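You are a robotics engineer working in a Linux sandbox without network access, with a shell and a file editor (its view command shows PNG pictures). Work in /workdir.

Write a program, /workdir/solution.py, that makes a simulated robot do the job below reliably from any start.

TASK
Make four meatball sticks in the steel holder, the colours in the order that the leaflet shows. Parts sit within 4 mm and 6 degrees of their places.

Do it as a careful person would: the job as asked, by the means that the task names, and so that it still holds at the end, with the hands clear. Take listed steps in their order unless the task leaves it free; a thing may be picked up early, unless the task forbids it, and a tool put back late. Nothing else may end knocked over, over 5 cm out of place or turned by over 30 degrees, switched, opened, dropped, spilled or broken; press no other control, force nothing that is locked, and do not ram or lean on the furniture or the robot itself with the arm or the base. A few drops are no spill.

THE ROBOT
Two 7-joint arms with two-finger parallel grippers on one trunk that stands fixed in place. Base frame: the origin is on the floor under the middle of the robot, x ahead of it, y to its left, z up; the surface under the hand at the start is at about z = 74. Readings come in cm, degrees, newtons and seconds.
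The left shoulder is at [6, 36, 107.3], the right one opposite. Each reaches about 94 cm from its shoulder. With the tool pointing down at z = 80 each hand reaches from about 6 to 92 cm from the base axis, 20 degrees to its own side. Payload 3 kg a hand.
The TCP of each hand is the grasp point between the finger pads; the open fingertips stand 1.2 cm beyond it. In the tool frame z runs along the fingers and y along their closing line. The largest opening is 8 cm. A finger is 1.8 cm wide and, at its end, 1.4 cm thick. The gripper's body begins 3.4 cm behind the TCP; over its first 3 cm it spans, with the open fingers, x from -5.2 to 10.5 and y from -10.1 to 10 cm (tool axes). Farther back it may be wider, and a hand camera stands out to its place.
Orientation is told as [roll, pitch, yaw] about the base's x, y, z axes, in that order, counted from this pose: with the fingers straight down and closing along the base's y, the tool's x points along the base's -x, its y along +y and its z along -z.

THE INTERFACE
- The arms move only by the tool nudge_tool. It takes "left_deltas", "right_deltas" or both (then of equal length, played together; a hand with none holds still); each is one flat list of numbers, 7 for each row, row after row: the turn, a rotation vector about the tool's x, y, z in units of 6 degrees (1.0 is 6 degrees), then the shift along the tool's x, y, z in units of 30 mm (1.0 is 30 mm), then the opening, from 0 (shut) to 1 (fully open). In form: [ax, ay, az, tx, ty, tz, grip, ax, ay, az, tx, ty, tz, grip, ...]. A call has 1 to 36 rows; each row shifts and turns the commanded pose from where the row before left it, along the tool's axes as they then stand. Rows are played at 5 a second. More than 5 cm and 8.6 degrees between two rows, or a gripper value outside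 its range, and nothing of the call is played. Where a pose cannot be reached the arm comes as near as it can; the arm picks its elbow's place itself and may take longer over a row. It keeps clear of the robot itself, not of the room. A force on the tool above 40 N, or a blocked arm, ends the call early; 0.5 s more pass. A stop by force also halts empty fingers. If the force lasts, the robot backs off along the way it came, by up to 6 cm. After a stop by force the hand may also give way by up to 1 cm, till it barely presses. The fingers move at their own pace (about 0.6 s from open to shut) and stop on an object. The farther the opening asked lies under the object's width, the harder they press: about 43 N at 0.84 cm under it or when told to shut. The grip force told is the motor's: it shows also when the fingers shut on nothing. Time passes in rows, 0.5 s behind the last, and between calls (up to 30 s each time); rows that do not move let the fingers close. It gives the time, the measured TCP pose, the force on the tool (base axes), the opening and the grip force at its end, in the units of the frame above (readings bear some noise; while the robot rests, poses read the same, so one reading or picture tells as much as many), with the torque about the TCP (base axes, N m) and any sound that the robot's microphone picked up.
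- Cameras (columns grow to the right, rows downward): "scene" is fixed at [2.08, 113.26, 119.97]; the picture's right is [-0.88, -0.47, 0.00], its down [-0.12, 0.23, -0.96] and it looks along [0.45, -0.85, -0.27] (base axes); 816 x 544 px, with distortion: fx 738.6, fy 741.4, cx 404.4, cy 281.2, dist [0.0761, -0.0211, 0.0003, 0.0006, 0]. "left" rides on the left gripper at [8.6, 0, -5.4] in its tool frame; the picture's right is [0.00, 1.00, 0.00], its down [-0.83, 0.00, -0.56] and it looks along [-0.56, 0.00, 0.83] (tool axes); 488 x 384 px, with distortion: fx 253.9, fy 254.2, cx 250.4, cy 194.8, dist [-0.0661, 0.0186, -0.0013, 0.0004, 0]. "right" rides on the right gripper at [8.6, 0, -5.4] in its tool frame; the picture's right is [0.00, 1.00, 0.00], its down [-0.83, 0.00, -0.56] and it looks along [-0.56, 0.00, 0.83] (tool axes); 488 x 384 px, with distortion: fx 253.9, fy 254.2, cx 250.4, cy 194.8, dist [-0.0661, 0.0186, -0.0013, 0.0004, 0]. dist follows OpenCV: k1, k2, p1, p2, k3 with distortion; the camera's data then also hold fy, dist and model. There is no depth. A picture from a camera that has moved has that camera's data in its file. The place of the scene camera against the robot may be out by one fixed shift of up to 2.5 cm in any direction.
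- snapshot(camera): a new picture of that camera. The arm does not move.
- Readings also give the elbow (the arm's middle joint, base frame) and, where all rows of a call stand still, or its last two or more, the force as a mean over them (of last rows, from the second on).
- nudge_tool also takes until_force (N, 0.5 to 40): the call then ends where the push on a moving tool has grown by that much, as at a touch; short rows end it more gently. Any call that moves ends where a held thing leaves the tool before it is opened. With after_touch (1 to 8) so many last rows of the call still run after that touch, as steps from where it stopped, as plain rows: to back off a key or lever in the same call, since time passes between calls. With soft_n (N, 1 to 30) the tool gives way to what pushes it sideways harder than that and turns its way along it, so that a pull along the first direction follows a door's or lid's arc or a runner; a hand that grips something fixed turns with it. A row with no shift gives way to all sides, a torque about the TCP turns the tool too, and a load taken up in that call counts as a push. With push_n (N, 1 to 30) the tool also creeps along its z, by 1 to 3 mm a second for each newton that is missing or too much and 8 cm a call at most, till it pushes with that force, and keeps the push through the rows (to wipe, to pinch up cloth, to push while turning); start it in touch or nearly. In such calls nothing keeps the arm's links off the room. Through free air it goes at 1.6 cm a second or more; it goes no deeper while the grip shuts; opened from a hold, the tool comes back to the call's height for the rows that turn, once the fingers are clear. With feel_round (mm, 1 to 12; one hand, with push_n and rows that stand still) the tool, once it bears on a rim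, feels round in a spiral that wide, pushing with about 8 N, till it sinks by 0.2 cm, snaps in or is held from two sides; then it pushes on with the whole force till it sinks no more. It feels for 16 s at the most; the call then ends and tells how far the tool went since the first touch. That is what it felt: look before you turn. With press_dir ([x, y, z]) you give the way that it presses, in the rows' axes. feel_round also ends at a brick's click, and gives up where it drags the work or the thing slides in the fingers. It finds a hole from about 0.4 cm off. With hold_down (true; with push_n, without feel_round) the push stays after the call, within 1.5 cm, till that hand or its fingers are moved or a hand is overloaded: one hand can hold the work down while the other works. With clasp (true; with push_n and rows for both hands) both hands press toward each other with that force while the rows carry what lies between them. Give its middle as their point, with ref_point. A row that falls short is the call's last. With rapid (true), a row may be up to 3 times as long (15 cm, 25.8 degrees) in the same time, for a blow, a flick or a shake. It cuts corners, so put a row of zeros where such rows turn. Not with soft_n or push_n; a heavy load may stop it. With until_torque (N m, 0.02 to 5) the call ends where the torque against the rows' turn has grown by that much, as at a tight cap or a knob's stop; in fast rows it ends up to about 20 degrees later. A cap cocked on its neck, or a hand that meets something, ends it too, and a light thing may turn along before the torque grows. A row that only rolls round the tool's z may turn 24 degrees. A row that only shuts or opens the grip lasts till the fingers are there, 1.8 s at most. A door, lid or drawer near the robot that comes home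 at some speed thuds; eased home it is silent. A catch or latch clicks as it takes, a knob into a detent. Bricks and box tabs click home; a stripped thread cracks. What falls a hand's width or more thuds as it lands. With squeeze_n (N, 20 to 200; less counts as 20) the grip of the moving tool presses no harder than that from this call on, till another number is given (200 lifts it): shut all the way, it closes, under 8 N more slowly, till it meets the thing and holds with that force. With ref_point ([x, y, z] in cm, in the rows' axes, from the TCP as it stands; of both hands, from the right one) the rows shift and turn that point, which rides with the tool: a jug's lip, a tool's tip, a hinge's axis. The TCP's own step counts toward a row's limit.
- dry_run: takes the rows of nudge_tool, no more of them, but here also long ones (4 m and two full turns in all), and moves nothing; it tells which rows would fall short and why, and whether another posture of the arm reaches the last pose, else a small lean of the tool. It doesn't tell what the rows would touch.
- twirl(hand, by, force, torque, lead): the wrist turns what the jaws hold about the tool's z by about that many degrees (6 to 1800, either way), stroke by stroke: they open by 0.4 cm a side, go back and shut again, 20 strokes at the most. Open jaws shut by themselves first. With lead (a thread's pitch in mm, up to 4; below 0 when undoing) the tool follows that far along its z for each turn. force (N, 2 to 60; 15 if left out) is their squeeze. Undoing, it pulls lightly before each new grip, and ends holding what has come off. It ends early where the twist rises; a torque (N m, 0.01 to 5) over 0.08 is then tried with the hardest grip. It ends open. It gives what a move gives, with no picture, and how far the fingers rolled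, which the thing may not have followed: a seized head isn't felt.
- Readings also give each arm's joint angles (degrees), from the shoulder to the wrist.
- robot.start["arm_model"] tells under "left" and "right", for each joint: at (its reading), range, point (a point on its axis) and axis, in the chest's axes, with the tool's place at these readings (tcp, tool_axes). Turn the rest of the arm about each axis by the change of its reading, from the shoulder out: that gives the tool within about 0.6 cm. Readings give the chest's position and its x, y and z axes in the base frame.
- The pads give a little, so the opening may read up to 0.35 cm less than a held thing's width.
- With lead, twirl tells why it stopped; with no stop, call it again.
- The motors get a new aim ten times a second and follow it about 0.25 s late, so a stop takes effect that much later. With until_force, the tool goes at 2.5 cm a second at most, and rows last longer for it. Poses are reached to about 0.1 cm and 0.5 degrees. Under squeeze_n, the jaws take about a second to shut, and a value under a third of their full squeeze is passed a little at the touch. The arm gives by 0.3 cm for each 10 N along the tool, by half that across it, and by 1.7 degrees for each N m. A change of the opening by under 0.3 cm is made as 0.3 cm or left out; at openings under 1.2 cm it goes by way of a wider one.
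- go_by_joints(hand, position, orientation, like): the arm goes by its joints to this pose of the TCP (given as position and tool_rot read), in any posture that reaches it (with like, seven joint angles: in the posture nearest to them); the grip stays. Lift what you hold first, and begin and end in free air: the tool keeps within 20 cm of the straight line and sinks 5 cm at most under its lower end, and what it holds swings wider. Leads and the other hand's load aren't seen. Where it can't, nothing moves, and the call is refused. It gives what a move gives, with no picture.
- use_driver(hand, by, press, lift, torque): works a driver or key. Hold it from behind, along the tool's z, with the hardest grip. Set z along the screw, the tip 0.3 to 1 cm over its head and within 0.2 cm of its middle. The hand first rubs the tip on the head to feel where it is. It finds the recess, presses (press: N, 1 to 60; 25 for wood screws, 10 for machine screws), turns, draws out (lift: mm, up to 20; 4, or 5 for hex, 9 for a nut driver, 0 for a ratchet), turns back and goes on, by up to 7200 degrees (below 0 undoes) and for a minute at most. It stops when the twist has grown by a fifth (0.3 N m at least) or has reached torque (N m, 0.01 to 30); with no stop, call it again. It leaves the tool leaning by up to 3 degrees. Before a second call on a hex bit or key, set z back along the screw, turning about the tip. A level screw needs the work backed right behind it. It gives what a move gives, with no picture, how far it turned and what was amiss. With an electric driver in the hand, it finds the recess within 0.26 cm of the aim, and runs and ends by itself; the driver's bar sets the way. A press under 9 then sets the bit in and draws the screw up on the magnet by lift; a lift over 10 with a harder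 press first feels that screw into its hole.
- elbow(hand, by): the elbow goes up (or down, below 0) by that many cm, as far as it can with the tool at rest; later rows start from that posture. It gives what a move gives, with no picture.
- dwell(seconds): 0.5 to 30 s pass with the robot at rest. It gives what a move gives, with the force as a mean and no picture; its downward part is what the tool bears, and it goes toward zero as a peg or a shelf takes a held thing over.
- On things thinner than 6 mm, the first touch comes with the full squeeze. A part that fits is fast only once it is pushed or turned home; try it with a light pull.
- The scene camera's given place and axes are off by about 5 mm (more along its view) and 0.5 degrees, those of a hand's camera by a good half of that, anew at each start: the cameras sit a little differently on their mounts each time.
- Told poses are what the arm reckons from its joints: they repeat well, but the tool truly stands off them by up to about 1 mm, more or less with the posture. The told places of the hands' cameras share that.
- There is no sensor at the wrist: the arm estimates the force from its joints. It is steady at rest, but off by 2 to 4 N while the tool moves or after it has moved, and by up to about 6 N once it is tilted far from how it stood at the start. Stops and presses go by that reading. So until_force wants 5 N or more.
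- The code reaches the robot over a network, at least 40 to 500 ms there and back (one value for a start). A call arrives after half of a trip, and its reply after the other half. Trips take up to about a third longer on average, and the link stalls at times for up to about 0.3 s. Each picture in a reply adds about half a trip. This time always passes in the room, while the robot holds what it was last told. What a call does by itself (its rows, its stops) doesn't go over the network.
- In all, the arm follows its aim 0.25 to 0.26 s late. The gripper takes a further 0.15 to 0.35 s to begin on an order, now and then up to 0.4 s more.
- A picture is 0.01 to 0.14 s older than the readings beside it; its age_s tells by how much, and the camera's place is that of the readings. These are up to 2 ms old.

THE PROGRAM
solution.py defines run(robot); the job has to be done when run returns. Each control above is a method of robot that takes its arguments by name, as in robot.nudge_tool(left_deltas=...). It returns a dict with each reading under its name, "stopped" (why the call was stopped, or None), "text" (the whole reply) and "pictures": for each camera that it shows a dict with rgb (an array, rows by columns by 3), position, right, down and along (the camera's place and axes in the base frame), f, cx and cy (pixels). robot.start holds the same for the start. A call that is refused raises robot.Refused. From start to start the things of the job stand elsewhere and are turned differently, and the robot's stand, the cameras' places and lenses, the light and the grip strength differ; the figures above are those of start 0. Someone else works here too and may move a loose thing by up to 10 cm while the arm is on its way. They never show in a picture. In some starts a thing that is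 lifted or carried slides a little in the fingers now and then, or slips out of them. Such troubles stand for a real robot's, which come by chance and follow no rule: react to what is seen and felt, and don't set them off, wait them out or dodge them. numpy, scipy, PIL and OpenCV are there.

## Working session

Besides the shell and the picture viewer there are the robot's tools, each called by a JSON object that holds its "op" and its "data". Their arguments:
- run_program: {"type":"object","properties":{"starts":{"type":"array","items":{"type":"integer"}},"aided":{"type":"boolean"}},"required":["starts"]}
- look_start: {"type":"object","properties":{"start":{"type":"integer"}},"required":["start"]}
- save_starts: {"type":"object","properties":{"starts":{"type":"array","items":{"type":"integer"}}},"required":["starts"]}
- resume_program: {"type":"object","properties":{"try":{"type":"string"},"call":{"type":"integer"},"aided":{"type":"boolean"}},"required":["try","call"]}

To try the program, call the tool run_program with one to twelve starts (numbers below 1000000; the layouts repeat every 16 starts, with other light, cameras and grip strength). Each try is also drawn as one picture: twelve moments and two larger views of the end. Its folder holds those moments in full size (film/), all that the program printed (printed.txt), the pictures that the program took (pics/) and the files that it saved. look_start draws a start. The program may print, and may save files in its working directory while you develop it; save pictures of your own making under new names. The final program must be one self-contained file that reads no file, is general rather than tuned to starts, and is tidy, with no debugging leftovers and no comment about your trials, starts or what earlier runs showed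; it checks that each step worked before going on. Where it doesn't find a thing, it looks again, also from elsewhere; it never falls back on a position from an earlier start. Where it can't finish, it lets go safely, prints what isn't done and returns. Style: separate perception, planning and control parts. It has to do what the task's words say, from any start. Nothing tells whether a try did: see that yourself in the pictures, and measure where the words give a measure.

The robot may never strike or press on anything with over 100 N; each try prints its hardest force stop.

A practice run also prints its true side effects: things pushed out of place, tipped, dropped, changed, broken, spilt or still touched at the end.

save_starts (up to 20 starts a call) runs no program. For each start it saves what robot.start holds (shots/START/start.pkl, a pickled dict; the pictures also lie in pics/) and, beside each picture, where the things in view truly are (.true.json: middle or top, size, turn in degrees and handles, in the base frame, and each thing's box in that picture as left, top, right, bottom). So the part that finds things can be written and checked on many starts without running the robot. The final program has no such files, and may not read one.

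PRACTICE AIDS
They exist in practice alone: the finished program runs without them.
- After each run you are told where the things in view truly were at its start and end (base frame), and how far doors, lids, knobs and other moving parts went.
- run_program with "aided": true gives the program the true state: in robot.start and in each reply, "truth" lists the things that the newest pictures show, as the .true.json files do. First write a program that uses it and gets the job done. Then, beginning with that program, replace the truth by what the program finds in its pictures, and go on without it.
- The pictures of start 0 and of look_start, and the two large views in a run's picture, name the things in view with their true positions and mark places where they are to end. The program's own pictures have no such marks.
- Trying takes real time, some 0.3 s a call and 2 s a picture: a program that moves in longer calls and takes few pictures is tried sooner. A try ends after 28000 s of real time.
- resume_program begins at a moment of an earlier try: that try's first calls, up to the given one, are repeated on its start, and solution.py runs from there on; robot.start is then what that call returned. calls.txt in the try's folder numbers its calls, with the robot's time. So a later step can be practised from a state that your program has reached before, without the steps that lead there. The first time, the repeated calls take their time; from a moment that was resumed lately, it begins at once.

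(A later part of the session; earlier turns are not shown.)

View /workdir/v/t.png

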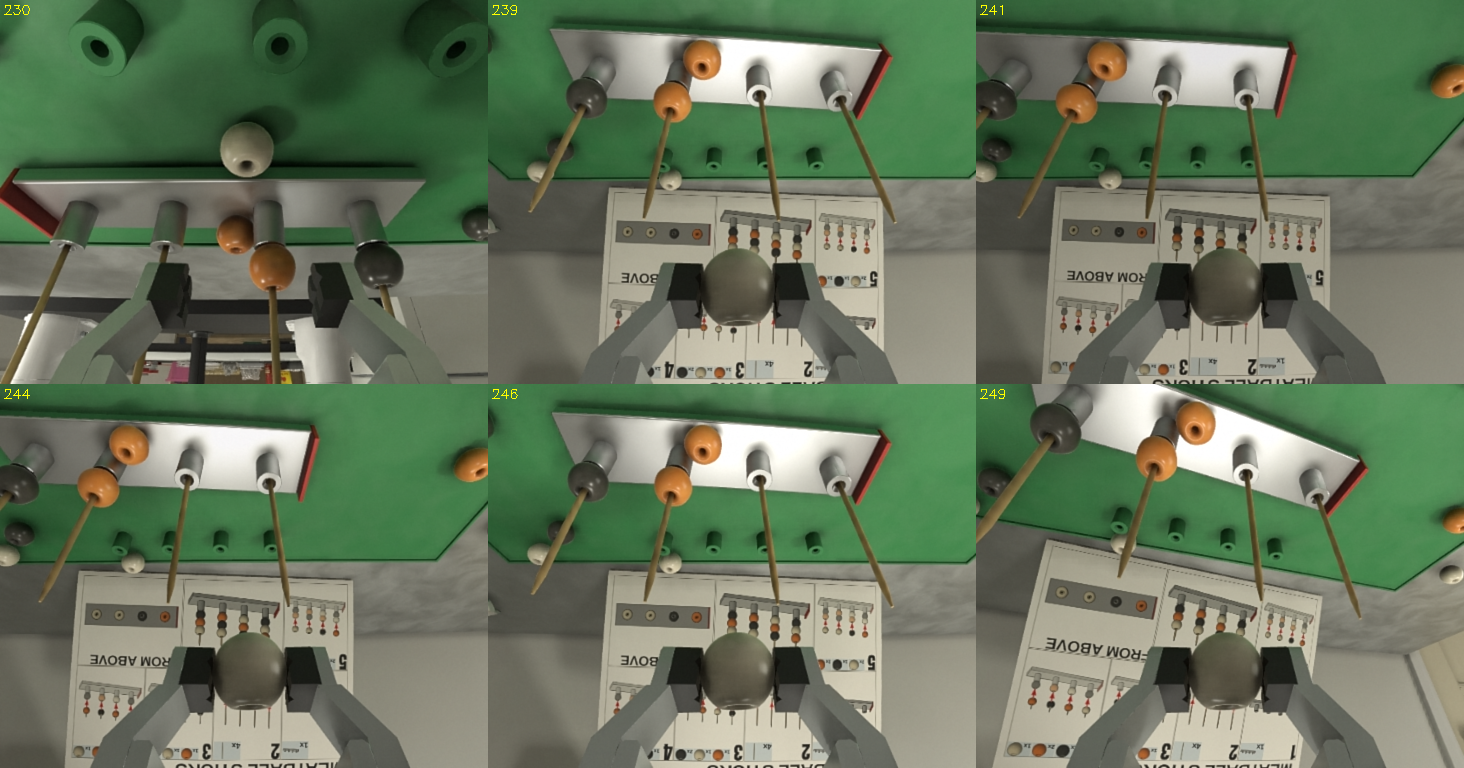

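```bash
cd /workdir && ls && wc -l src/*.py && cat build.sh
```

```text
__pycache__
build.sh
dev
pics
runs
shots
solution.py
src
start0
v
   83 src/a_head.py
  106 src/b_view.py
   57 src/c_calib.py
  113 src/d_holder.py
  170 src/e_ball.py
  218 src/f_stick.py
   63 src/g_leaflet.py
   73 src/h_scene.py
  387 src/i_plan.py
  102 src/j_arm.py
  541 src/k_job.py
 1913 total
cd /workdir; cat src/*.py > solution.py; [ "$1" = final ] || cat dev/tail.py >> solution.py; [ -f "dev/$1.py" ] && cat dev/$1.py >> solution.py; python -m py_compile solution.py
```

```bash
cd /workdir && cat src/k_job.py
```

```text
# ======================================================================================
# The job
# ======================================================================================

OTHER_PLACES = np.array([[0, 0, 0], [-4, 5, 1], [-2, -5, 3], [-7, 0, -1], [1, 9, 0]], float)
SIGN = {"left": 1, "right": -1}
ROUNDS, TRIES = 3, 8


class Unfinished(Exception):
    """The job cannot be taken further."""


class Job:
    def __init__(self, robot):
        self.robot = robot
        self.arms = {side: Arm(robot, side) for side in SHOULDER}
        self.arm = None             # the one at work; the other is parked
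        self.scene = self.order = None
        self.holders = {}           # the holder as each hand's camera places it
        self.searches = 0
        self.given_up = {}          # for each kind of part, how many the last search did not find

    # ---- getting about ---------------------------------------------------------------

    def use(self, side):
        if self.arm is not self.arms[side]:
            self.park()
            self.arm = self.arms[side]
        return self.arm

    def park(self):
        if self.arm is not None:
            self.travel(PARK[self.arm.side])
            self.arm = None

    def ways_to(self, goal, opening=None):
        arm = self.arm
        boxes = hand_boxes(max(arm.width, opening or 0), arm.held)
        return routes(self.scene, arm.side, arm.pose, goal, boxes) if self.scene else [[goal]]

    def travel(self, goal, opening=None):
        """Take the working hand to a pose by a way that is clear and in reach."""
        arm = self.arm
        for second_try in (False, True):
            way = next((way for way in self.ways_to(goal, opening)[:4] if arm.can_go(way)), None)
            if way is not None:
                return arm.move(*way, opening=opening)
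            exits = self.ways_to(np.r_[PARK[arm.side][:3] + 6 * UP, arm.pose[3:]])
            if second_try or not exits:
                break
            arm.unwind(*exits[0])
        if self.scene:
            self.scene.mishaps.append(shifted(goal, -HOVER * UP))
        raise Setback(f"the {arm.side} hand has no way to {goal[:3].round()}")

    def look_from(self, side, origin, offset, pitch, shift):
        """A picture from a place given for the left hand, or from its mirror image for the right."""
        self.use(side)
        pose = make_pose(origin + (offset + shift) * [1, SIGN[side], 1], 0, pitch)
        self.travel(within_reach(side, pose), MAX_OPENING)
        return self.arm.look()

    def sides(self):
        return sorted(self.arms, key=lambda side: self.arms[side] is not self.arm)

    # ---- finding things --------------------------------------------------------------

    def seek(self, what, find):
        """Look for something, from another place each time, until it is found."""
        for shift in OTHER_PLACES:
            try:
                found = find(shift)
            except Setback as setback:
                print(setback)
                continue
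            if found is not None:
                return found
        raise Unfinished(f"{what} was not found")

    def overview(self, side, middle, shift):
        spots = [([-15.5, 24, 30], 25), ([1.5, 27, 26], 10), ([5, 34, 22], -10), ([-11.5, 4, 28], 20)]
        return [self.look_from(side, middle, np.array(offset), pitch, shift) for offset, pitch in spots]

    def holder_views(self, side, holder, shift):
        return [self.look_from(side, holder.origin, np.array([3, y, 22]), 5, shift) for y in (7, -2)]

    def get_bearings(self):
        """Calibrate the cameras, find the tray, the holder and the parts, and read the leaflet."""
        pictures = self.robot.start["pictures"]
        views = [View(pictures["scene"])] + [View(pictures[side], arm.width) for side, arm in self.arms.items()]
        for arm in self.arms.values():
            arm.move(PARK[arm.side])
        rough = find_tray(views, TABLE_Z)
        middle = np.r_[rough.origin[:2] if rough else [65, 0], TABLE_Z]
        views = []

        def tray_and_holder(shift):
            for side in self.sides():
                fresh = self.overview(side, middle, shift)
                error, miss = calibrate_mount(fresh)
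                if miss > 0.04:
                    return None
                self.arm.mount_error = error
                for view in fresh:
                    view.remount(error)
                views.extend(fresh)
            tray = find_tray(views, TABLE_Z)
            holder = tray and find_holder(views, tray, TABLE_Z)
            return holder and (tray, holder)

        tray, holder = self.seek("the holder", tray_and_holder)
        close_views, readings = [], []
        for side in self.sides():
            def sockets(shift):
                pair = self.holder_views(side, holder, shift)
                close_views.extend(pair)
                return fit_holder(pair, holder)

            self.holders[side] = self.seek("the sockets", sockets)
            readings.append(self.seek("the leaflet's drawing", lambda shift: self.read(side, tray, holder, shift)))
        holder = Frame(np.mean([h.origin for h in self.holders.values()], axis=0),
                       np.mean([h.yaw for h in self.holders.values()]), PLATE_HALF)
        self.order = readings[0][0]
        if readings[1][0] != self.order:
            raise Unfinished("the leaflet reads differently in two pictures")
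        self.scene = Scene(tray, holder, locate_leaflet([r[1:] for r in readings], holder.origin[2]))
        self.scene.note_sticks(standing_sticks(close_views, tray, self.scene.table_z))
        self.scene.stands = [stick.foot for stick in self.scene.sticks]
        for view in views + close_views:
            self.scene.note_balls(view)

    def read(self, side, tray, holder, shift):
        """The order of colours, the camera's place, and its rays to the drawing; or None."""
        foot = np.array([tray.origin[0] + tray.half[1] + 4.5, holder.origin[1], holder.origin[2]])
        view = self.look_from(side, foot, np.array([-8.5, 7, 24]), -25, shift * [1, 0.7, 1])
        reading = read_leaflet(view, foot)
        return reading and (reading[0], view.origin, reading[1])

    def search(self, enough):
        """Look the table over anew, from other places than last time, until enough is known."""
        scene = self.scene
        self.searches += 1
        shift = OTHER_PLACES[self.searches % len(OTHER_PLACES)]
        views = []
        for side in self.sides():
            fresh = self.overview(side, np.r_[scene.tray.origin[:2], scene.table_z], shift)
            for view in fresh:
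                scene.note_balls(view)
            if scene.sticks_missing:
                close = self.holder_views(side, scene.holder, shift)
                views += fresh + close
                scene.note_sticks(standing_sticks(close, scene.tray, scene.table_z))
                scene.note_sticks(fallen_sticks(views, scene.table_z))
            if enough():
                return

    # ---- sticks ----------------------------------------------------------------------

    def measure_stick(self, stick, point, pose, **options):
        """A standing stick, fitted to two pictures taken beside a point of it; None if it isn't there."""
        views = []
        for look in sorted(stereo_poses(point, pose), key=lambda p: np.linalg.norm(p[:3] - self.arm.pose[:3])):
            if views:
                self.arm.move(look)
            else:
                self.travel(look, None if self.arm.held else STICK_OPENING)
            views.append(self.arm.look())
        fitted, shown = fit_stick(views, stick, **options)
        there = shown.min() > 0.4 and np.linalg.norm([fitted.foot - stick.foot, fitted.tip - stick.tip]) < 2.2
        return (fitted if there else None), views[-1]

    def measure_seated(self, index, pose):
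        """The same for the stick in a socket, by its bare part."""
        upright = stick_in_socket(self.holders[self.arm.side], index)
        bare = layer_height(len(self.scene.stacks[index])) - BALL_HALF - BORE_BOTTOM + 0.8
        return self.measure_stick(upright, upright.tip, pose, span=(bare, 13.2), foot_doubt=0.15)

    def seat_stick(self, index):
        """Put a stick into a socket, or else do what has to come first: find one, or lay one ready."""
        scene = self.scene
        if scene.sticks_missing > self.given_up[STICK] or not scene.sticks:
            self.search(lambda: not scene.sticks_missing)
            self.given_up[STICK] = scene.sticks_missing
        plans = [self.examine_fallen(stick, index) for stick in list(scene.sticks) if stick.fallen]
        plan = cheapest([*plans, plan_standing_stick(scene, index, self.arm and self.arm.side)])
        if plan is None:
            raise Setback("no stick is known that a hand can take")
        if plan.part.fallen:
            self.take_fallen(plan)
        else:
            self.take_standing(plan)
        if plan.place is None:
            self.lay_stick_down()
            return
        try:
            self.insert_stick(index, plan.place[5])
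        except Slip as slip:
            print(slip)
        self.check_seat(index)

    def take_standing(self, plan):
        arm = self.use(plan.side)
        stick, _ = self.measure_stick(plan.part, plan.part.at(STICK_GRIP), plan.pick)
        if stick is None:
            self.scene.sticks.remove(plan.part)
            raise Setback("a stick is not where it was")
        pick = pose_holding(stick.at(STICK_GRIP), np.zeros(3), plan.pick[5], plan.pick[4])
        arm.settle(shifted(pick, 3.2 * UP))
        self.grasp(pick, 2 * STICK_RADIUS)
        arm.held = in_hand(arm.pose, stick)
        arm.move(shifted(arm.pose, 2.5 * stick.axis), shifted(arm.pose, 2.5 * stick.axis + 3.3 * UP))
        self.scene.sticks.remove(plan.part)

    def examine_fallen(self, stick, index):
        """Look closely at a fallen stick; gives the plan for taking it, if there is one."""
        scene, views = self.scene, []
        looks = plan_fallen_looks(scene, stick)
        if looks is None:
            return None
        for pose in looks[1]:
            self.use(looks[0])
            self.travel(pose, MAX_OPENING)
            views.append(self.arm.look())
            scene.note_balls(views[-1])
        measured, point_known = measure_fallen(views, stick)
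        if measured is None:
            scene.sticks.remove(stick)
            raise Setback("a fallen stick is not where it was")
        stick.foot, stick.tip = measured.foot, measured.tip
        return plan_fallen_stick(scene, stick, index if point_known else None)

    def take_fallen(self, plan):
        arm = self.use(plan.side)
        self.travel(shifted(plan.pick, HOVER * UP), PINCH_OPENING)
        arm.settle(shifted(plan.pick, 1.5 * UP))
        self.grasp(shifted(plan.pick, -1.0 * UP), 2 * STICK_RADIUS, ground=1.0)
        self.scene.sticks.remove(plan.part)
        arm.held = in_hand(arm.pose, plan.part)
        arm.move(shifted(arm.pose, HOVER * UP))

    def grasp(self, pick, width, ground=0.0):
        """Come down to a pose, or to a touch within so much of it, and shut the fingers on a part of this width."""
        arm, above, opening = self.arm, self.arm.pose, self.arm.order
        if arm.feel_way(pick, force=7.0, step=0.3 if ground else 0.45) or arm.pose[2] < pick[2] + ground:
            arm.shut()
            if max(width - 0.65, 0.15) < arm.width < width + 0.15:
                return
            arm.open(opening)
        self.scene.mishaps.append(pick)
        arm.move(shifted(above, 2 * UP))
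        raise Setback("the fingers did not get hold of a part")

    def lay_stick_down(self):
        arm, held = self.arm, self.arm.held
        pose = plan_lay_down(self.scene, arm.side, held)
        if pose is None:
            raise Setback("there is no free place for a stick")
        self.travel(shifted(pose, HOVER * UP))
        arm.move(shifted(pose, 1.0 * UP))
        if not arm.feel_way(pose, force=5.0, step=0.3):
            arm.move(shifted(arm.pose, 0.25 * UP))
        ends = [np.r_[arm.from_tool(end)[:2], self.scene.table_z + STICK_RADIUS] for end in (held.foot, held.tip)]
        if abs(axes_of(arm.pose)[2] @ held.axis) < 0.3:
            self.scene.sticks.append(Stick(*ends))
        arm.open(STICK_OPENING)
        arm.move(shifted(arm.pose, HOVER * UP))

    def insert_stick(self, index, yaw):
        """Put the held stick into a socket, down to the bottom, and let go of it."""
        arm = self.arm
        mouth = socket_place(self.holders[arm.side], index, SOCKET_TOP)

        def with_foot_at(point):
            return pose_holding(point, arm.held.foot, yaw, upright_pitch(arm.held))

        self.travel(with_foot_at(mouth + 1.0 * UP))
        for aside in (0, 0, 0.35, -0.35, 0.7, -0.7):
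            for _ in range(3):
                before, arm.held = arm.held, held_stick(arm.look(), arm.held)
                arm.settle(with_foot_at(mouth + 0.8 * UP + aside * heading(yaw)))
                if np.linalg.norm(arm.held.foot - before.foot) < 0.25:
                    break
            arm.feel_way(shifted(arm.pose, -4.6 * UP), force=6.0, step=0.3)
            height = arm.from_tool(arm.held.foot)[2] - mouth[2]
            if height < -2.0:
                arm.open(STICK_OPENING)
                arm.move(shifted(arm.pose, -5 * axes_of(arm.pose)[:, 2]))
                return
            if height > -0.1:
                arm.held = Stick(arm.held.at(-height), arm.held.at(STICK_LENGTH - height))
            arm.move(with_foot_at(mouth + 1.0 * UP))
        raise Setback("a stick did not go into its socket")

    def check_seat(self, index):
        """See that a stick stands in a socket, and no higher than it should."""
        scene, side = self.scene, self.arm.side
        scene.seated[index] = stick_in_socket(self.holders[side], index)
        for _, pose in socket_poses(scene, side, index, (0, -10, -20))[:5:4]:
            stick, view = self.measure_seated(index, pose)
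            if stick is not None:
                break
        else:
            del scene.seated[index]
            raise Setback("a stick does not stand in its socket")
        raised = rise_of(view, stick)
        if raised > 0.6:
            del scene.seated[index]
            scene.sticks.append(Stick(stick.at(raised), stick.at(raised + STICK_LENGTH)))
            raise Setback("a stick is not home in its socket")
        scene.seated[index] = stick

    # ---- balls -----------------------------------------------------------------------

    def missing(self, colour):
        """How many more balls of a colour are needed than are known."""
        needed = sum(wanted[len(stack):].count(colour) for wanted, stack in zip(self.order, self.scene.stacks))
        return needed - sum(ball.colour == colour and ball.trust > 1.2 for ball in self.scene.balls)

    def add_ball(self, index):
        """Thread the next ball on a stick, or else do what has to come first: find, turn or pass one."""
        scene = self.scene
        layer = len(scene.stacks[index])
        colour = self.order[index][layer]
        plan = plan_ball(scene, self.order, index, self.arm and self.arm.side)
        if plan is None or self.missing(colour) > self.given_up[colour]:
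            self.search(lambda: self.missing(colour) <= 0)
            self.given_up[colour] = max(self.missing(colour), 0)
            return
        self.examine(plan)
        if plan.part.colour != colour:
            return
        if isinstance(plan, Push):
            self.push_free(plan.part)
            return
        if plan.part.axis is None or tilt_of(plan.part.axis) > UPRIGHT:
            self.stand_up(plan)
            return
        self.take_ball(plan, UP)
        if plan.place is None:
            self.set_ball_down()
            return
        try:
            self.thread_ball(index, plan.place)
        except Slip as slip:
            print(slip)
        if not self.stack_reaches(index, layer):
            raise Setback(f"a {colour} is not on its stick")
        scene.stacks[index].append(colour)

    def examine(self, plan):
        """Look at a ball from over its planned grip, for its place, its colour and its hole."""
        arm, ball = self.use(plan.side), plan.part
        self.travel(shifted(plan.pick, HOVER * UP), BALL_OPENING)
        view = arm.look()
        if ball not in self.scene.note_balls(view):
            self.scene.mishaps.append(plan.pick)
            raise Setback(f"a {ball.colour} is not where it was")
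        axis = hole_axis(view, ball.centre)
        ball.axis = ball.axis if axis is None else axis

    def push_free(self, ball):
        """Push the ball just examined out of a place where the fingers cannot take it."""
        push = plan_push(self.scene, ball)
        if push is None:
            return
        arm, above = self.use(push.side), shifted(push.pick, HOVER * UP)
        self.travel(above, 0.0)
        arm.settle(above)
        if arm.feel_way(push.pick):
            arm.feel_way(push.place, step=0.3)
            ball.centre, ball.axis, ball.distance = push.goal, None, np.inf
            arm.move(push.pick)
        self.scene.mishaps.append(push.pick)
        arm.move(above)

    def take_ball(self, plan, axis):
        """Lift the ball just examined, whose hole is taken to run along this axis."""
        arm, scene, ball = self.arm, self.scene, plan.part
        pitch, yaw = plan.pick[4:]
        picks = ranked_poses(scene, arm.side, ball.centre, BALL_GRIP, [yaw], [pitch], BALL_OPENING, [ball])
        if not picks:
            raise Setback(f"there is no room to take a {ball.colour} as planned")
        _, pick = picks[0]
        arm.settle(shifted(pick, HOVER * UP))
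        ball.axis = None
        self.grasp(pick, 2 * BALL_RADIUS)
        scene.balls.remove(ball)
        arm.held = Ball(arm.to_tool(ball.centre) * [1, 0, 1], ball.colour, axis=axis @ axes_of(arm.pose))
        arm.move(shifted(arm.pose, HOVER * UP))

    def stand_up(self, plan):
        """Find a ball's hole by looking round it; if the ball lies, turn it and set it down."""
        scene, ball, eyes = self.scene, plan.part, [eye_of(self.arm.pose)]
        while ball.axis is None and len(eyes) < 5 and (look := plan_hole_look(scene, ball, eyes)):
            self.examine(look)
            eyes.append(eye_of(self.arm.pose))
        if ball.axis is not None:
            if tilt_of(ball.axis) < UPRIGHT:
                return
            plan = plan_turn(scene, ball) or plan
        self.examine(plan)
        self.take_ball(plan, UP if ball.axis is None else ball.axis)
        self.set_ball_down()

    def set_ball_down(self):
        arm, ball = self.arm, self.arm.held
        pose = plan_set_down(self.scene, arm.side, ball)
        if pose is None:
            raise Setback("there is no free place for a ball")
        self.travel(shifted(pose, HOVER * UP))
        arm.settle(shifted(pose, 1.5 * UP))
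        arm.feel_way(shifted(pose, -0.05 * UP), force=5.0, step=0.3)
        self.scene.balls.append(Ball(np.r_[arm.from_tool(ball.centre)[:2], self.scene.table_z + BALL_HALF], ball.colour))
        arm.open(BALL_OPENING)
        arm.move(shifted(arm.pose, HOVER * UP))

    def thread_ball(self, index, place):
        """Pass the held ball over a stick's tip and let it slide down.

        Once the tip is inside, the ball is let go even if it binds: lifting it would draw the stick.
        """
        arm, scene = self.arm, self.scene
        middle = socket_place(self.holders[arm.side], index, 0)[:2]
        for turn in (0, 0, 15, -15):
            pitch, yaw = place[4], place[5] + turn
            stick, view = self.measure_seated(index, make_pose(place[:3], yaw, pitch))
            if stick is None:
                continue
            scene.seated[index] = stick
            ball = arm.held = held_ball(view, arm.held)
            if tilt_left(ball.axis, pitch) > UPRIGHT:
                raise Setback(f"a {ball.colour} has turned in the fingers")
            mouth = ball.centre + BALL_HALF * ball.axis * np.sign(ball.axis[2])
            over = pose_holding(stick.tip + 0.6 * UP, mouth, yaw, pitch)
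            entered = pose_holding(stick.tip - 0.1 * UP, ball.centre, yaw, pitch)
            centred = pose_holding(np.r_[middle, stick.tip[2] - 0.6], ball.centre, yaw, pitch)
            arm.settle(shifted(over, 0.8 * UP))
            arm.feel_way(shifted(over, -1.2 * UP), entered, centred, lowest_pose(scene, centred))
            if arm.pose[2] < entered[2] + 0.2:
                arm.open(4.0)
                arm.move(shifted(arm.pose, 6.5 * UP))
                return
            arm.move(shifted(arm.pose, (over[2] + 1.0 - arm.pose[2]) * UP))
        raise Setback(f"a {arm.held.colour} did not go onto its stick")

    def stack_reaches(self, index, layer):
        """Whether a stick bears a ball in this layer, as seen from one place or another."""
        place = socket_place(self.holders[self.arm.side], index, layer_height(layer))
        for shift in OTHER_PLACES[:3]:
            self.travel(make_pose(np.r_[place[:2] + [-7, 0], self.scene.table_z + 20] + shift, 0, -10))
            if ball_shown_at(self.arm.look(), place):
                return True
        return False

    # ---- the whole -------------------------------------------------------------------

    def attempt(self, step, index):
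        try:
            step(index)
        except Setback as setback:
            print(setback)
            self.let_go()

    def persist(self, step, index, wanted):
        """Repeat a step as long as it is wanted, within reason."""
        for _ in range(TRIES):
            if wanted():
                self.attempt(step, index)

    def let_go(self):
        """Put down whatever the working hand holds: on a free place, or else right where it is."""
        arm = self.arm
        for last_try in (False, False, False, True):
            try:
                if arm is None or not arm.held:
                    return
                if last_try:
                    above = arm.pose
                    arm.feel_way(np.r_[above[:2], self.scene.table_z + 2.0, above[3:]], force=5.0)
                    arm.move(shifted(arm.pose, 0.25 * UP))
                    arm.open(BALL_OPENING)
                    arm.move(above)
                elif isinstance(arm.held, Ball):
                    self.set_ball_down()
                else:
                    self.lay_stick_down()
            except Setback as setback:
                print(setback)

    def build(self):
        """Seat the sticks, then fill them layer by layer; what is lacking at the end is tried anew."""
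        scene = self.scene
        for _ in range(ROUNDS):
            self.given_up = dict.fromkeys((PRAWN, FISH, BLACK, STICK), 0)
            for index in range(STICKS):
                self.persist(self.seat_stick, index, lambda: index not in scene.seated)
            for layer in range(LAYERS):
                for index in self.sweep():
                    self.persist(self.add_ball, index,
                                 lambda: index in scene.seated and len(scene.stacks[index]) == layer)
            for index in self.sweep():
                self.attempt(self.inspect, index)
            if not self.shortfalls():
                return

    def sweep(self):
        """The sockets, from the side of the working hand to the other."""
        sign = SIGN[self.sides()[0]]
        return sorted(range(STICKS), key=lambda index: -sign * socket_place(self.scene.holder, index, 0)[1])

    def inspect(self, index):
        """Look whether a socket still holds what was put there, and strike off what it doesn't."""
        stack = self.scene.stacks[index]
        self.use("left" if socket_place(self.scene.holder, index, 0)[1] > 0 else "right")
        while stack and not self.stack_reaches(index, len(stack) - 1):
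            stack.pop()
        if len(stack) < LAYERS:
            self.check_seat(index)

    def shortfalls(self):
        """What is not done, in words; sockets count from the red end."""
        if self.scene is None:
            return ["no stick is made"]
        lacking = [[STICK] * (index not in self.scene.seated) + wanted[len(self.scene.stacks[index]):]
                   for index, wanted in enumerate(self.order)]
        return [f"socket {index + 1} lacks: {', '.join(parts)}" for index, parts in enumerate(lacking) if parts]


def run(robot):
    job = Job(robot)
    for steps in ([job.get_bearings, job.build], [job.let_go, job.park]):
        try:
            for step in steps:
                step()
        except (Unfinished, Setback, robot.Refused) as reason:
            print(reason)
    shortfalls = job.shortfalls()
    print("Not done: " + "; ".join(shortfalls) if shortfalls else "Done: four meatball sticks stand in the holder.")
```

```bash
cd /workdir && cat src/a_head.py src/b_view.py src/h_scene.py src/j_arm.py
```

```text
"""Make four meatball sticks in the steel holder, in the leaflet's order of colours.

Parts: geometry, perception, planning, control, and the job that ties them together.
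Lengths are in cm and angles in degrees. A pose is [x, y, z, roll, pitch, yaw] in the base frame.
"""
import itertools
from dataclasses import dataclass, field, replace

import cv2
import numpy as np
from scipy import ndimage
from scipy.optimize import least_squares, minimize
from scipy.spatial.transform import Rotation

# ======================================================================================
# Geometry: sizes of the parts and of the robot, and small helpers
# ======================================================================================

TABLE_Z = 74.0                      # nominal; the true level is measured from the holder
TRAY_FLOOR, TRAY_RIM = 0.9, 1.3     # heights over the table, as are the next four
PLATE_TOP, SOCKET_TOP, BORE_TOP, BORE_BOTTOM = 2.3, 5.3, 4.9, 2.3
PLATE_HALF = np.array([13.0, 3.0])
SOCKET_PITCH, SOCKET_RADIUS = 6.5, 1.0
STICK_LENGTH, STICK_RADIUS, POINT_LENGTH = 14.0, 0.2, 1.2
BALL_RADIUS, BALL_HALF = 1.4, 1.2
STICKS, LAYERS = 4, 3
LEAFLET_LEAN, LEAFLET_HALF = np.radians(30), 21.0
SHELF_HEIGHT = 39.5
MAX_OPENING, SQUEEZE = 8.0, 20.0
PRAWN, FISH, BLACK, STICK = "prawn ball", "fish ball", "black meatball", "stick"

UP = np.array([0.0, 0.0, 1.0])
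TOOL_DOWN = np.diag([-1.0, 1.0, -1.0])
CAMERA_PLACE = np.array([8.62, 0.0, -5.43])
CAMERA_AXES = Rotation.from_euler("zy", [90.0, -34.26], degrees=True).as_matrix()
SHOULDER = {"left": np.array([6.0, 36.0, 107.3]), "right": np.array([6.0, -36.0, 107.3])}


def unit(v):
    v = np.asarray(v, float)
    return v / np.linalg.norm(v, axis=-1, keepdims=True)


def heading(degrees):
    """The level unit vector at this angle from the base's x."""
    return np.array([np.cos(np.radians(degrees)), np.sin(np.radians(degrees)), 0.0])


def bearing(v):
    return np.degrees(np.arctan2(v[1], v[0]))


def angle_between(a, b):
    return np.degrees(np.arccos(np.clip(np.dot(unit(a), unit(b)), -1, 1)))


def across(v):
    """Two unit vectors square to v (or to each row of v) and to each other."""
    first = unit(np.cross(v, [0.31, 0.95, 0.02]))
    return first, np.cross(unit(v), first)


def axes_of(pose):
    """The tool's axes, as columns, at this pose."""
    return Rotation.from_euler("xyz", pose[3:], degrees=True).as_matrix() @ TOOL_DOWN


def eye_of(pose):
    """The place of the hand's camera at this pose."""
    return pose[:3] + axes_of(pose) @ CAMERA_PLACE


def make_pose(place, yaw=0.0, pitch=0.0):
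    return np.array([*place, 0.0, pitch, yaw], float)


def shifted(pose, shift):
    return np.r_[pose[:3] + shift, pose[3:]]


def box_corners(low, high):
    return np.array(list(itertools.product(*zip(low, high))), float)


# ======================================================================================
# Perception
# ======================================================================================

class View:
    """One picture with its camera model; for a hand's camera also the tool's pose."""

    def __init__(self, picture, opening=None, mount_error=np.zeros(6)):
        self.picture, self.opening = picture, opening
        self.rgb = picture["rgb"].astype(np.float32)
        self.smooth = blur(self.rgb, 0.8)
        red, green, blue = np.moveaxis(np.log(self.smooth + 12), 2, 0)
        self.lightness = np.maximum(red, green)
        self.warmth, self.redness = red - blue, red - green
        self.matrix = np.array([[picture["f"], 0, picture["cx"]],
                                [0, picture.get("fy", picture["f"]), picture["cy"]], [0, 0, 1.0]])
        self.dist = np.asarray(picture.get("dist", np.zeros(5)), float)
        self.told_origin = np.asarray(picture["position"], float)
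        self.told_axes = np.array([picture["right"], picture["down"], picture["along"]], float).T
        self.tool_axes = self.told_axes @ CAMERA_AXES.T
        self.tcp = self.told_origin - self.tool_axes @ CAMERA_PLACE
        self.remount(mount_error)
        self.free = self._free_of_fingers()

    def remount(self, error):
        """Correct the told camera by a shift (tool axes) and a turn (camera axes, degrees)."""
        self.origin = self.told_origin + self.tool_axes @ error[:3]
        self.axes = self.told_axes @ Rotation.from_rotvec(error[3:], degrees=True).as_matrix()

    def from_tool(self, points):
        return self.tcp + np.asarray(points) @ self.tool_axes.T

    def to_tool(self, points):
        return (np.asarray(points) - self.tcp) @ self.tool_axes

    def project(self, points):
        """Pixels of base-frame points; what lies behind or far aside lands outside the picture."""
        q = (np.asarray(points) - self.origin) @ self.axes
        depth = np.maximum(q[..., 2], 1e-3)
        x, y = np.clip(q[..., 0] / depth, -1.7, 1.7), np.clip(q[..., 1] / depth, -1.7, 1.7)
        k1, k2, p1, p2, k3 = self.dist
        r2 = x * x + y * y
        gain = 1 + r2 * (k1 + r2 * (k2 + r2 * k3))
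        u = x * gain + 2 * p1 * x * y + p2 * (r2 + 2 * x * x)
        v = y * gain + p1 * (r2 + 2 * y * y) + 2 * p2 * x * y
        return np.stack([u, v], -1) * np.diag(self.matrix)[:2] + self.matrix[:2, 2]

    def rays(self, pixels):
        pixels = np.asarray(pixels, float)
        flat = cv2.undistortPointsIter(pixels.reshape(-1, 1, 2), self.matrix, self.dist, None, None,
                                       (cv2.TERM_CRITERIA_COUNT, 12, 0))[:, 0]
        return unit(np.c_[flat, np.ones(len(flat))] @ self.axes.T).reshape(*pixels.shape[:-1], 3)

    def on_level(self, pixels, z):
        """Where the pixels' rays meet the level z; rays that don't go down end far away."""
        rays = self.rays(pixels)
        return self.origin + rays * ((z - self.origin[2]) / np.minimum(rays[..., 2:], -0.02))

    def sees(self, pixels):
        """Which pixels lie in the picture and are not hidden by the camera's own fingers."""
        return sample(self.free, pixels) > 0.99

    def _free_of_fingers(self):
        free = np.ones(self.rgb.shape[:2], np.float32)
        if self.opening is not None:
            half = self.opening / 2
            for side in (-1, 1):
                tip = box_corners([-1.0, half - 0.1, -0.8], [1.0, half + 1.5, 1.3])
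                root = box_corners([-1.1, half + 0.6, -3.6], [1.2, half + 2.9, -2.0])
                pixels = self.project(self.from_tool(np.r_[tip, root] * [1, side, 1]))
                cv2.fillConvexPoly(free, cv2.convexHull(np.round(pixels).astype(np.int32)), 0)
        return free


def sample(image, pixels):
    """Bilinear values of an image at an array of pixels; zero outside of it."""
    flat = np.asarray(pixels, np.float32).reshape(-1, 2)
    count = len(flat)
    grid = np.pad(flat, ((0, -count % 512), (0, 0))).reshape(-1, 512, 2)
    values = cv2.remap(image, grid, None, cv2.INTER_LINEAR)
    return values.reshape(-1, *image.shape[2:])[:count].reshape(np.shape(pixels)[:-1] + image.shape[2:])


def blur(image, sigma):
    return cv2.GaussianBlur(image, (0, 0), sigma)


def disc(size):
    return cv2.getStructuringElement(cv2.MORPH_ELLIPSE, (size, size))


def crest(profiles):
    """The highest point of each row, to a fraction of a step, and its value."""
    rows = np.arange(len(profiles))
    at = profiles[:, 1:-1].argmax(1) + 1
    before, top, after = (profiles[rows, at + k] for k in (-1, 0, 1))
    bend = np.minimum(before - 2 * top + after, -1e-9)
    return at + np.clip((before - after) / (2 * bend), -1, 1), top


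def peaks(score, spacing, least):
    """Indices of the local maxima of a map that pass a least value, best first."""
    found = np.argwhere((score == ndimage.maximum_filter(score, spacing)) & (score > least))
    return found[np.argsort(-score[tuple(found.T)])]



# ---- what is known of the table --------------------------------------------------------

@dataclass
class Scene:
    tray: Frame
    holder: Frame
    leaflet: Frame                                  # its lower edge
    balls: list = field(default_factory=list)       # loose ones
    sticks: list = field(default_factory=list)      # loose ones
    stands: list = field(default_factory=list)
    seated: dict = field(default_factory=dict)      # socket -> its stick
    stacks: list = field(default_factory=lambda: [[] for _ in range(STICKS)])
    mishaps: list = field(default_factory=list)     # poses from which a look or a grip failed

    @property
    def table_z(self):
        return self.holder.origin[2]

    @property
    def back(self):
        """The x from which on the leaflet and the shelves may stand, behind the tray."""
        return self.tray.origin[0] + self.tray.half[1] + 2.5

    def behind_leaflet(self, view, point):
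        """Whether the line of sight to a point passes through the leaflet."""
        x, y, z = self.leaflet.inner(np.linspace(view.origin, point, 40)).T
        return ((np.abs(x) < self.leaflet.half[0]) & (y < -z * np.tan(LEAFLET_LEAN))).any()

    def behind_stack(self, view, point):
        """Whether the line of sight to a point passes through a ball on a stick."""
        places = [socket_place(self.holder, index, layer_height(layer))
                  for index, stack in enumerate(self.stacks) for layer in range(len(stack))]
        return any(np.linalg.norm(np.cross(place - point, unit(view.origin - point))) < BALL_RADIUS for place in places)

    def ground(self, points):
        return self.table_z + np.maximum(TRAY_FLOOR * (self.tray.outside(points) < 0),
                                         PLATE_TOP * (self.holder.outside(points) < 0))

    @property
    def sticks_missing(self):
        return STICKS - len(self.sticks) - len(self.seated)

    def note_sticks(self, seen):
        """Take in those of the sticks seen that are loose and new, as long as some are missing."""
        for stick in seen:
            known = [*self.sticks, *self.seated.values()]
            new = all(np.linalg.norm((stick.at(7) - other.at(7))[:2]) > 2.5 or stick.fallen != other.fallen
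                      for other in known)
            if self.sticks_missing > 0 and new and (stick.fallen or self.holder.outside(stick.at(5)) > 0):
                self.sticks.append(stick)

    def note_balls(self, view):
        """Take in what a picture shows of the loose balls; gives those that it shows."""
        shown = []
        for seen in spot_balls(view, self.tray, self.holder):
            if self.behind_leaflet(view, seen.centre) or self.behind_stack(view, seen.centre):
                continue
            known = min(self.balls, key=lambda b: np.linalg.norm(b.centre - seen.centre), default=None)
            if known is None or np.linalg.norm(known.centre - seen.centre) > 1.8:
                self.balls.append(known := seen)
            else:
                known.trust = min(known.trust + seen.trust, 3.0)
                if seen.distance < known.distance + 8:
                    known.centre, known.colour, known.distance = seen.centre, seen.colour, seen.distance
            shown.append(known)
        for ball in self.balls:
            distance = np.linalg.norm(ball.centre - view.origin)
            if ball not in shown and distance < 50 and in_plain_sight(view, ball.centre):
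                ball.trust -= 3.0 if distance < 20 and not self.behind_stack(view, ball.centre) else 0.5
        self.balls = [ball for ball in self.balls if ball.trust > 0]
        return shown


# ======================================================================================
# Control
# ======================================================================================

class Setback(Exception):
    """A step did not work out; it can be tried anew."""


class Slip(Setback):
    """A part has left the fingers."""


class Arm:
    """One arm with its gripper and its camera."""

    def __init__(self, robot, side):
        self.robot, self.side = robot, side
        self.mount_error = np.zeros(6)
        self.order = MAX_OPENING    # the opening asked
        self.held = None            # the ball or stick in the fingers, in the tool's frame
        self.first_posture = list(robot.start[f"{side}_joint angles"])
        self._read(robot.start)

    def _read(self, reply):
        self.pose = np.r_[reply[f"{self.side}_position"], reply[f"{self.side}_tool_rot"]].astype(float)
        middle = bearing(self.pose[:3] - SHOULDER[self.side]) + np.mean(YAW_RANGE[self.side])
        self.pose[5] = middle + (self.pose[5] - middle + 180) % 360 - 180
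        self.width = reply[f"{self.side}_width"]
        if self.held and (self.width < 0.15 or "left the tool" in (reply["stopped"] or "")):
            self.open(max(self.width + 1, STICK_OPENING))
            raise Slip(f"a part slipped out of the {self.side} hand")

    def to_tool(self, point):
        return (point - self.pose[:3]) @ axes_of(self.pose)

    def from_tool(self, point):
        return self.pose[:3] + axes_of(self.pose) @ point

    def _rows(self, way, step, turn):
        poses = [self.pose]
        for pose in way:
            poses += list(between(poses[-1], pose, step, turn))
        return [[*Rotation.from_matrix(axes_of(a).T @ axes_of(b)).as_rotvec(degrees=True) / 6,
                 *(b[:3] - a[:3]) @ axes_of(a) / 3, self.order / MAX_OPENING] for a, b in zip(poses, poses[1:])]

    def _play(self, rows, **options):
        """Play rows of nudge_tool; gives whether they ran to their end."""
        for first in range(0, len(rows), 36):
            deltas = {f"{self.side}_deltas": np.ravel(rows[first:first + 36]).tolist()}
            reply = self.robot.nudge_tool(**deltas, **options)
            self._read(reply)
            if reply["stopped"]:
                return False
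        return True

    def can_go(self, way):
        rows = self._rows(way, 12, 30)[:36]
        reply = self.robot.dry_run(**{f"{self.side}_deltas": np.ravel(rows).tolist()})
        return "fall short" not in reply["text"]

    def move(self, *way, opening=None):
        """Go through free air along these poses."""
        self.order = self.order if opening is None else opening
        done = self._play(self._rows(way, 3.0, 8.0))
        if not done or np.linalg.norm(self.pose[:3] - way[-1][:3]) > 1.5:
            raise Setback(f"the {self.side} hand did not get through")

    def unwind(self, *way):
        """Follow a way into the open as well as the joints allow, then park in the arm's first posture."""
        if not self._play(self._rows(way, 3.0, 8.0)):
            raise Setback(f"the {self.side} hand did not get through")
        place, turn = PARK[self.side].reshape(2, 3).tolist()
        try:
            self._read(self.robot.go_by_joints(hand=self.side, position=place, orientation=turn,
                                               like=self.first_posture))
        except self.robot.Refused as refusal:
            raise Setback(f"the {self.side} arm cannot change its posture") from refusal

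    def settle(self, pose, opening=None):
        """Go to a pose and take out what is left of the error."""
        for _ in range(3):
            self.move(pose, opening=opening)
            if np.linalg.norm(self.pose[:3] - pose[:3]) < 0.13 and np.abs(self.pose[3:] - pose[3:]).max() < 0.7:
                break

    def feel_way(self, *way, force=7.0, step=0.45):
        """Go slowly along these poses, up to a touch; gives whether they were gone to their end."""
        return self._play(self._rows(way, step, 3.0), until_force=force)

    def shut(self):
        self.order = 0.0
        self._play([[0.0] * 7], squeeze_n=SQUEEZE)

    def open(self, opening):
        self.order, self.held = opening, None
        self._play([[0.0] * 6 + [opening / MAX_OPENING]] * 2)

    def look(self):
        picture = self.robot.snapshot(camera=self.side)["pictures"][self.side]
        return View(picture, self.width, self.mount_error)
```

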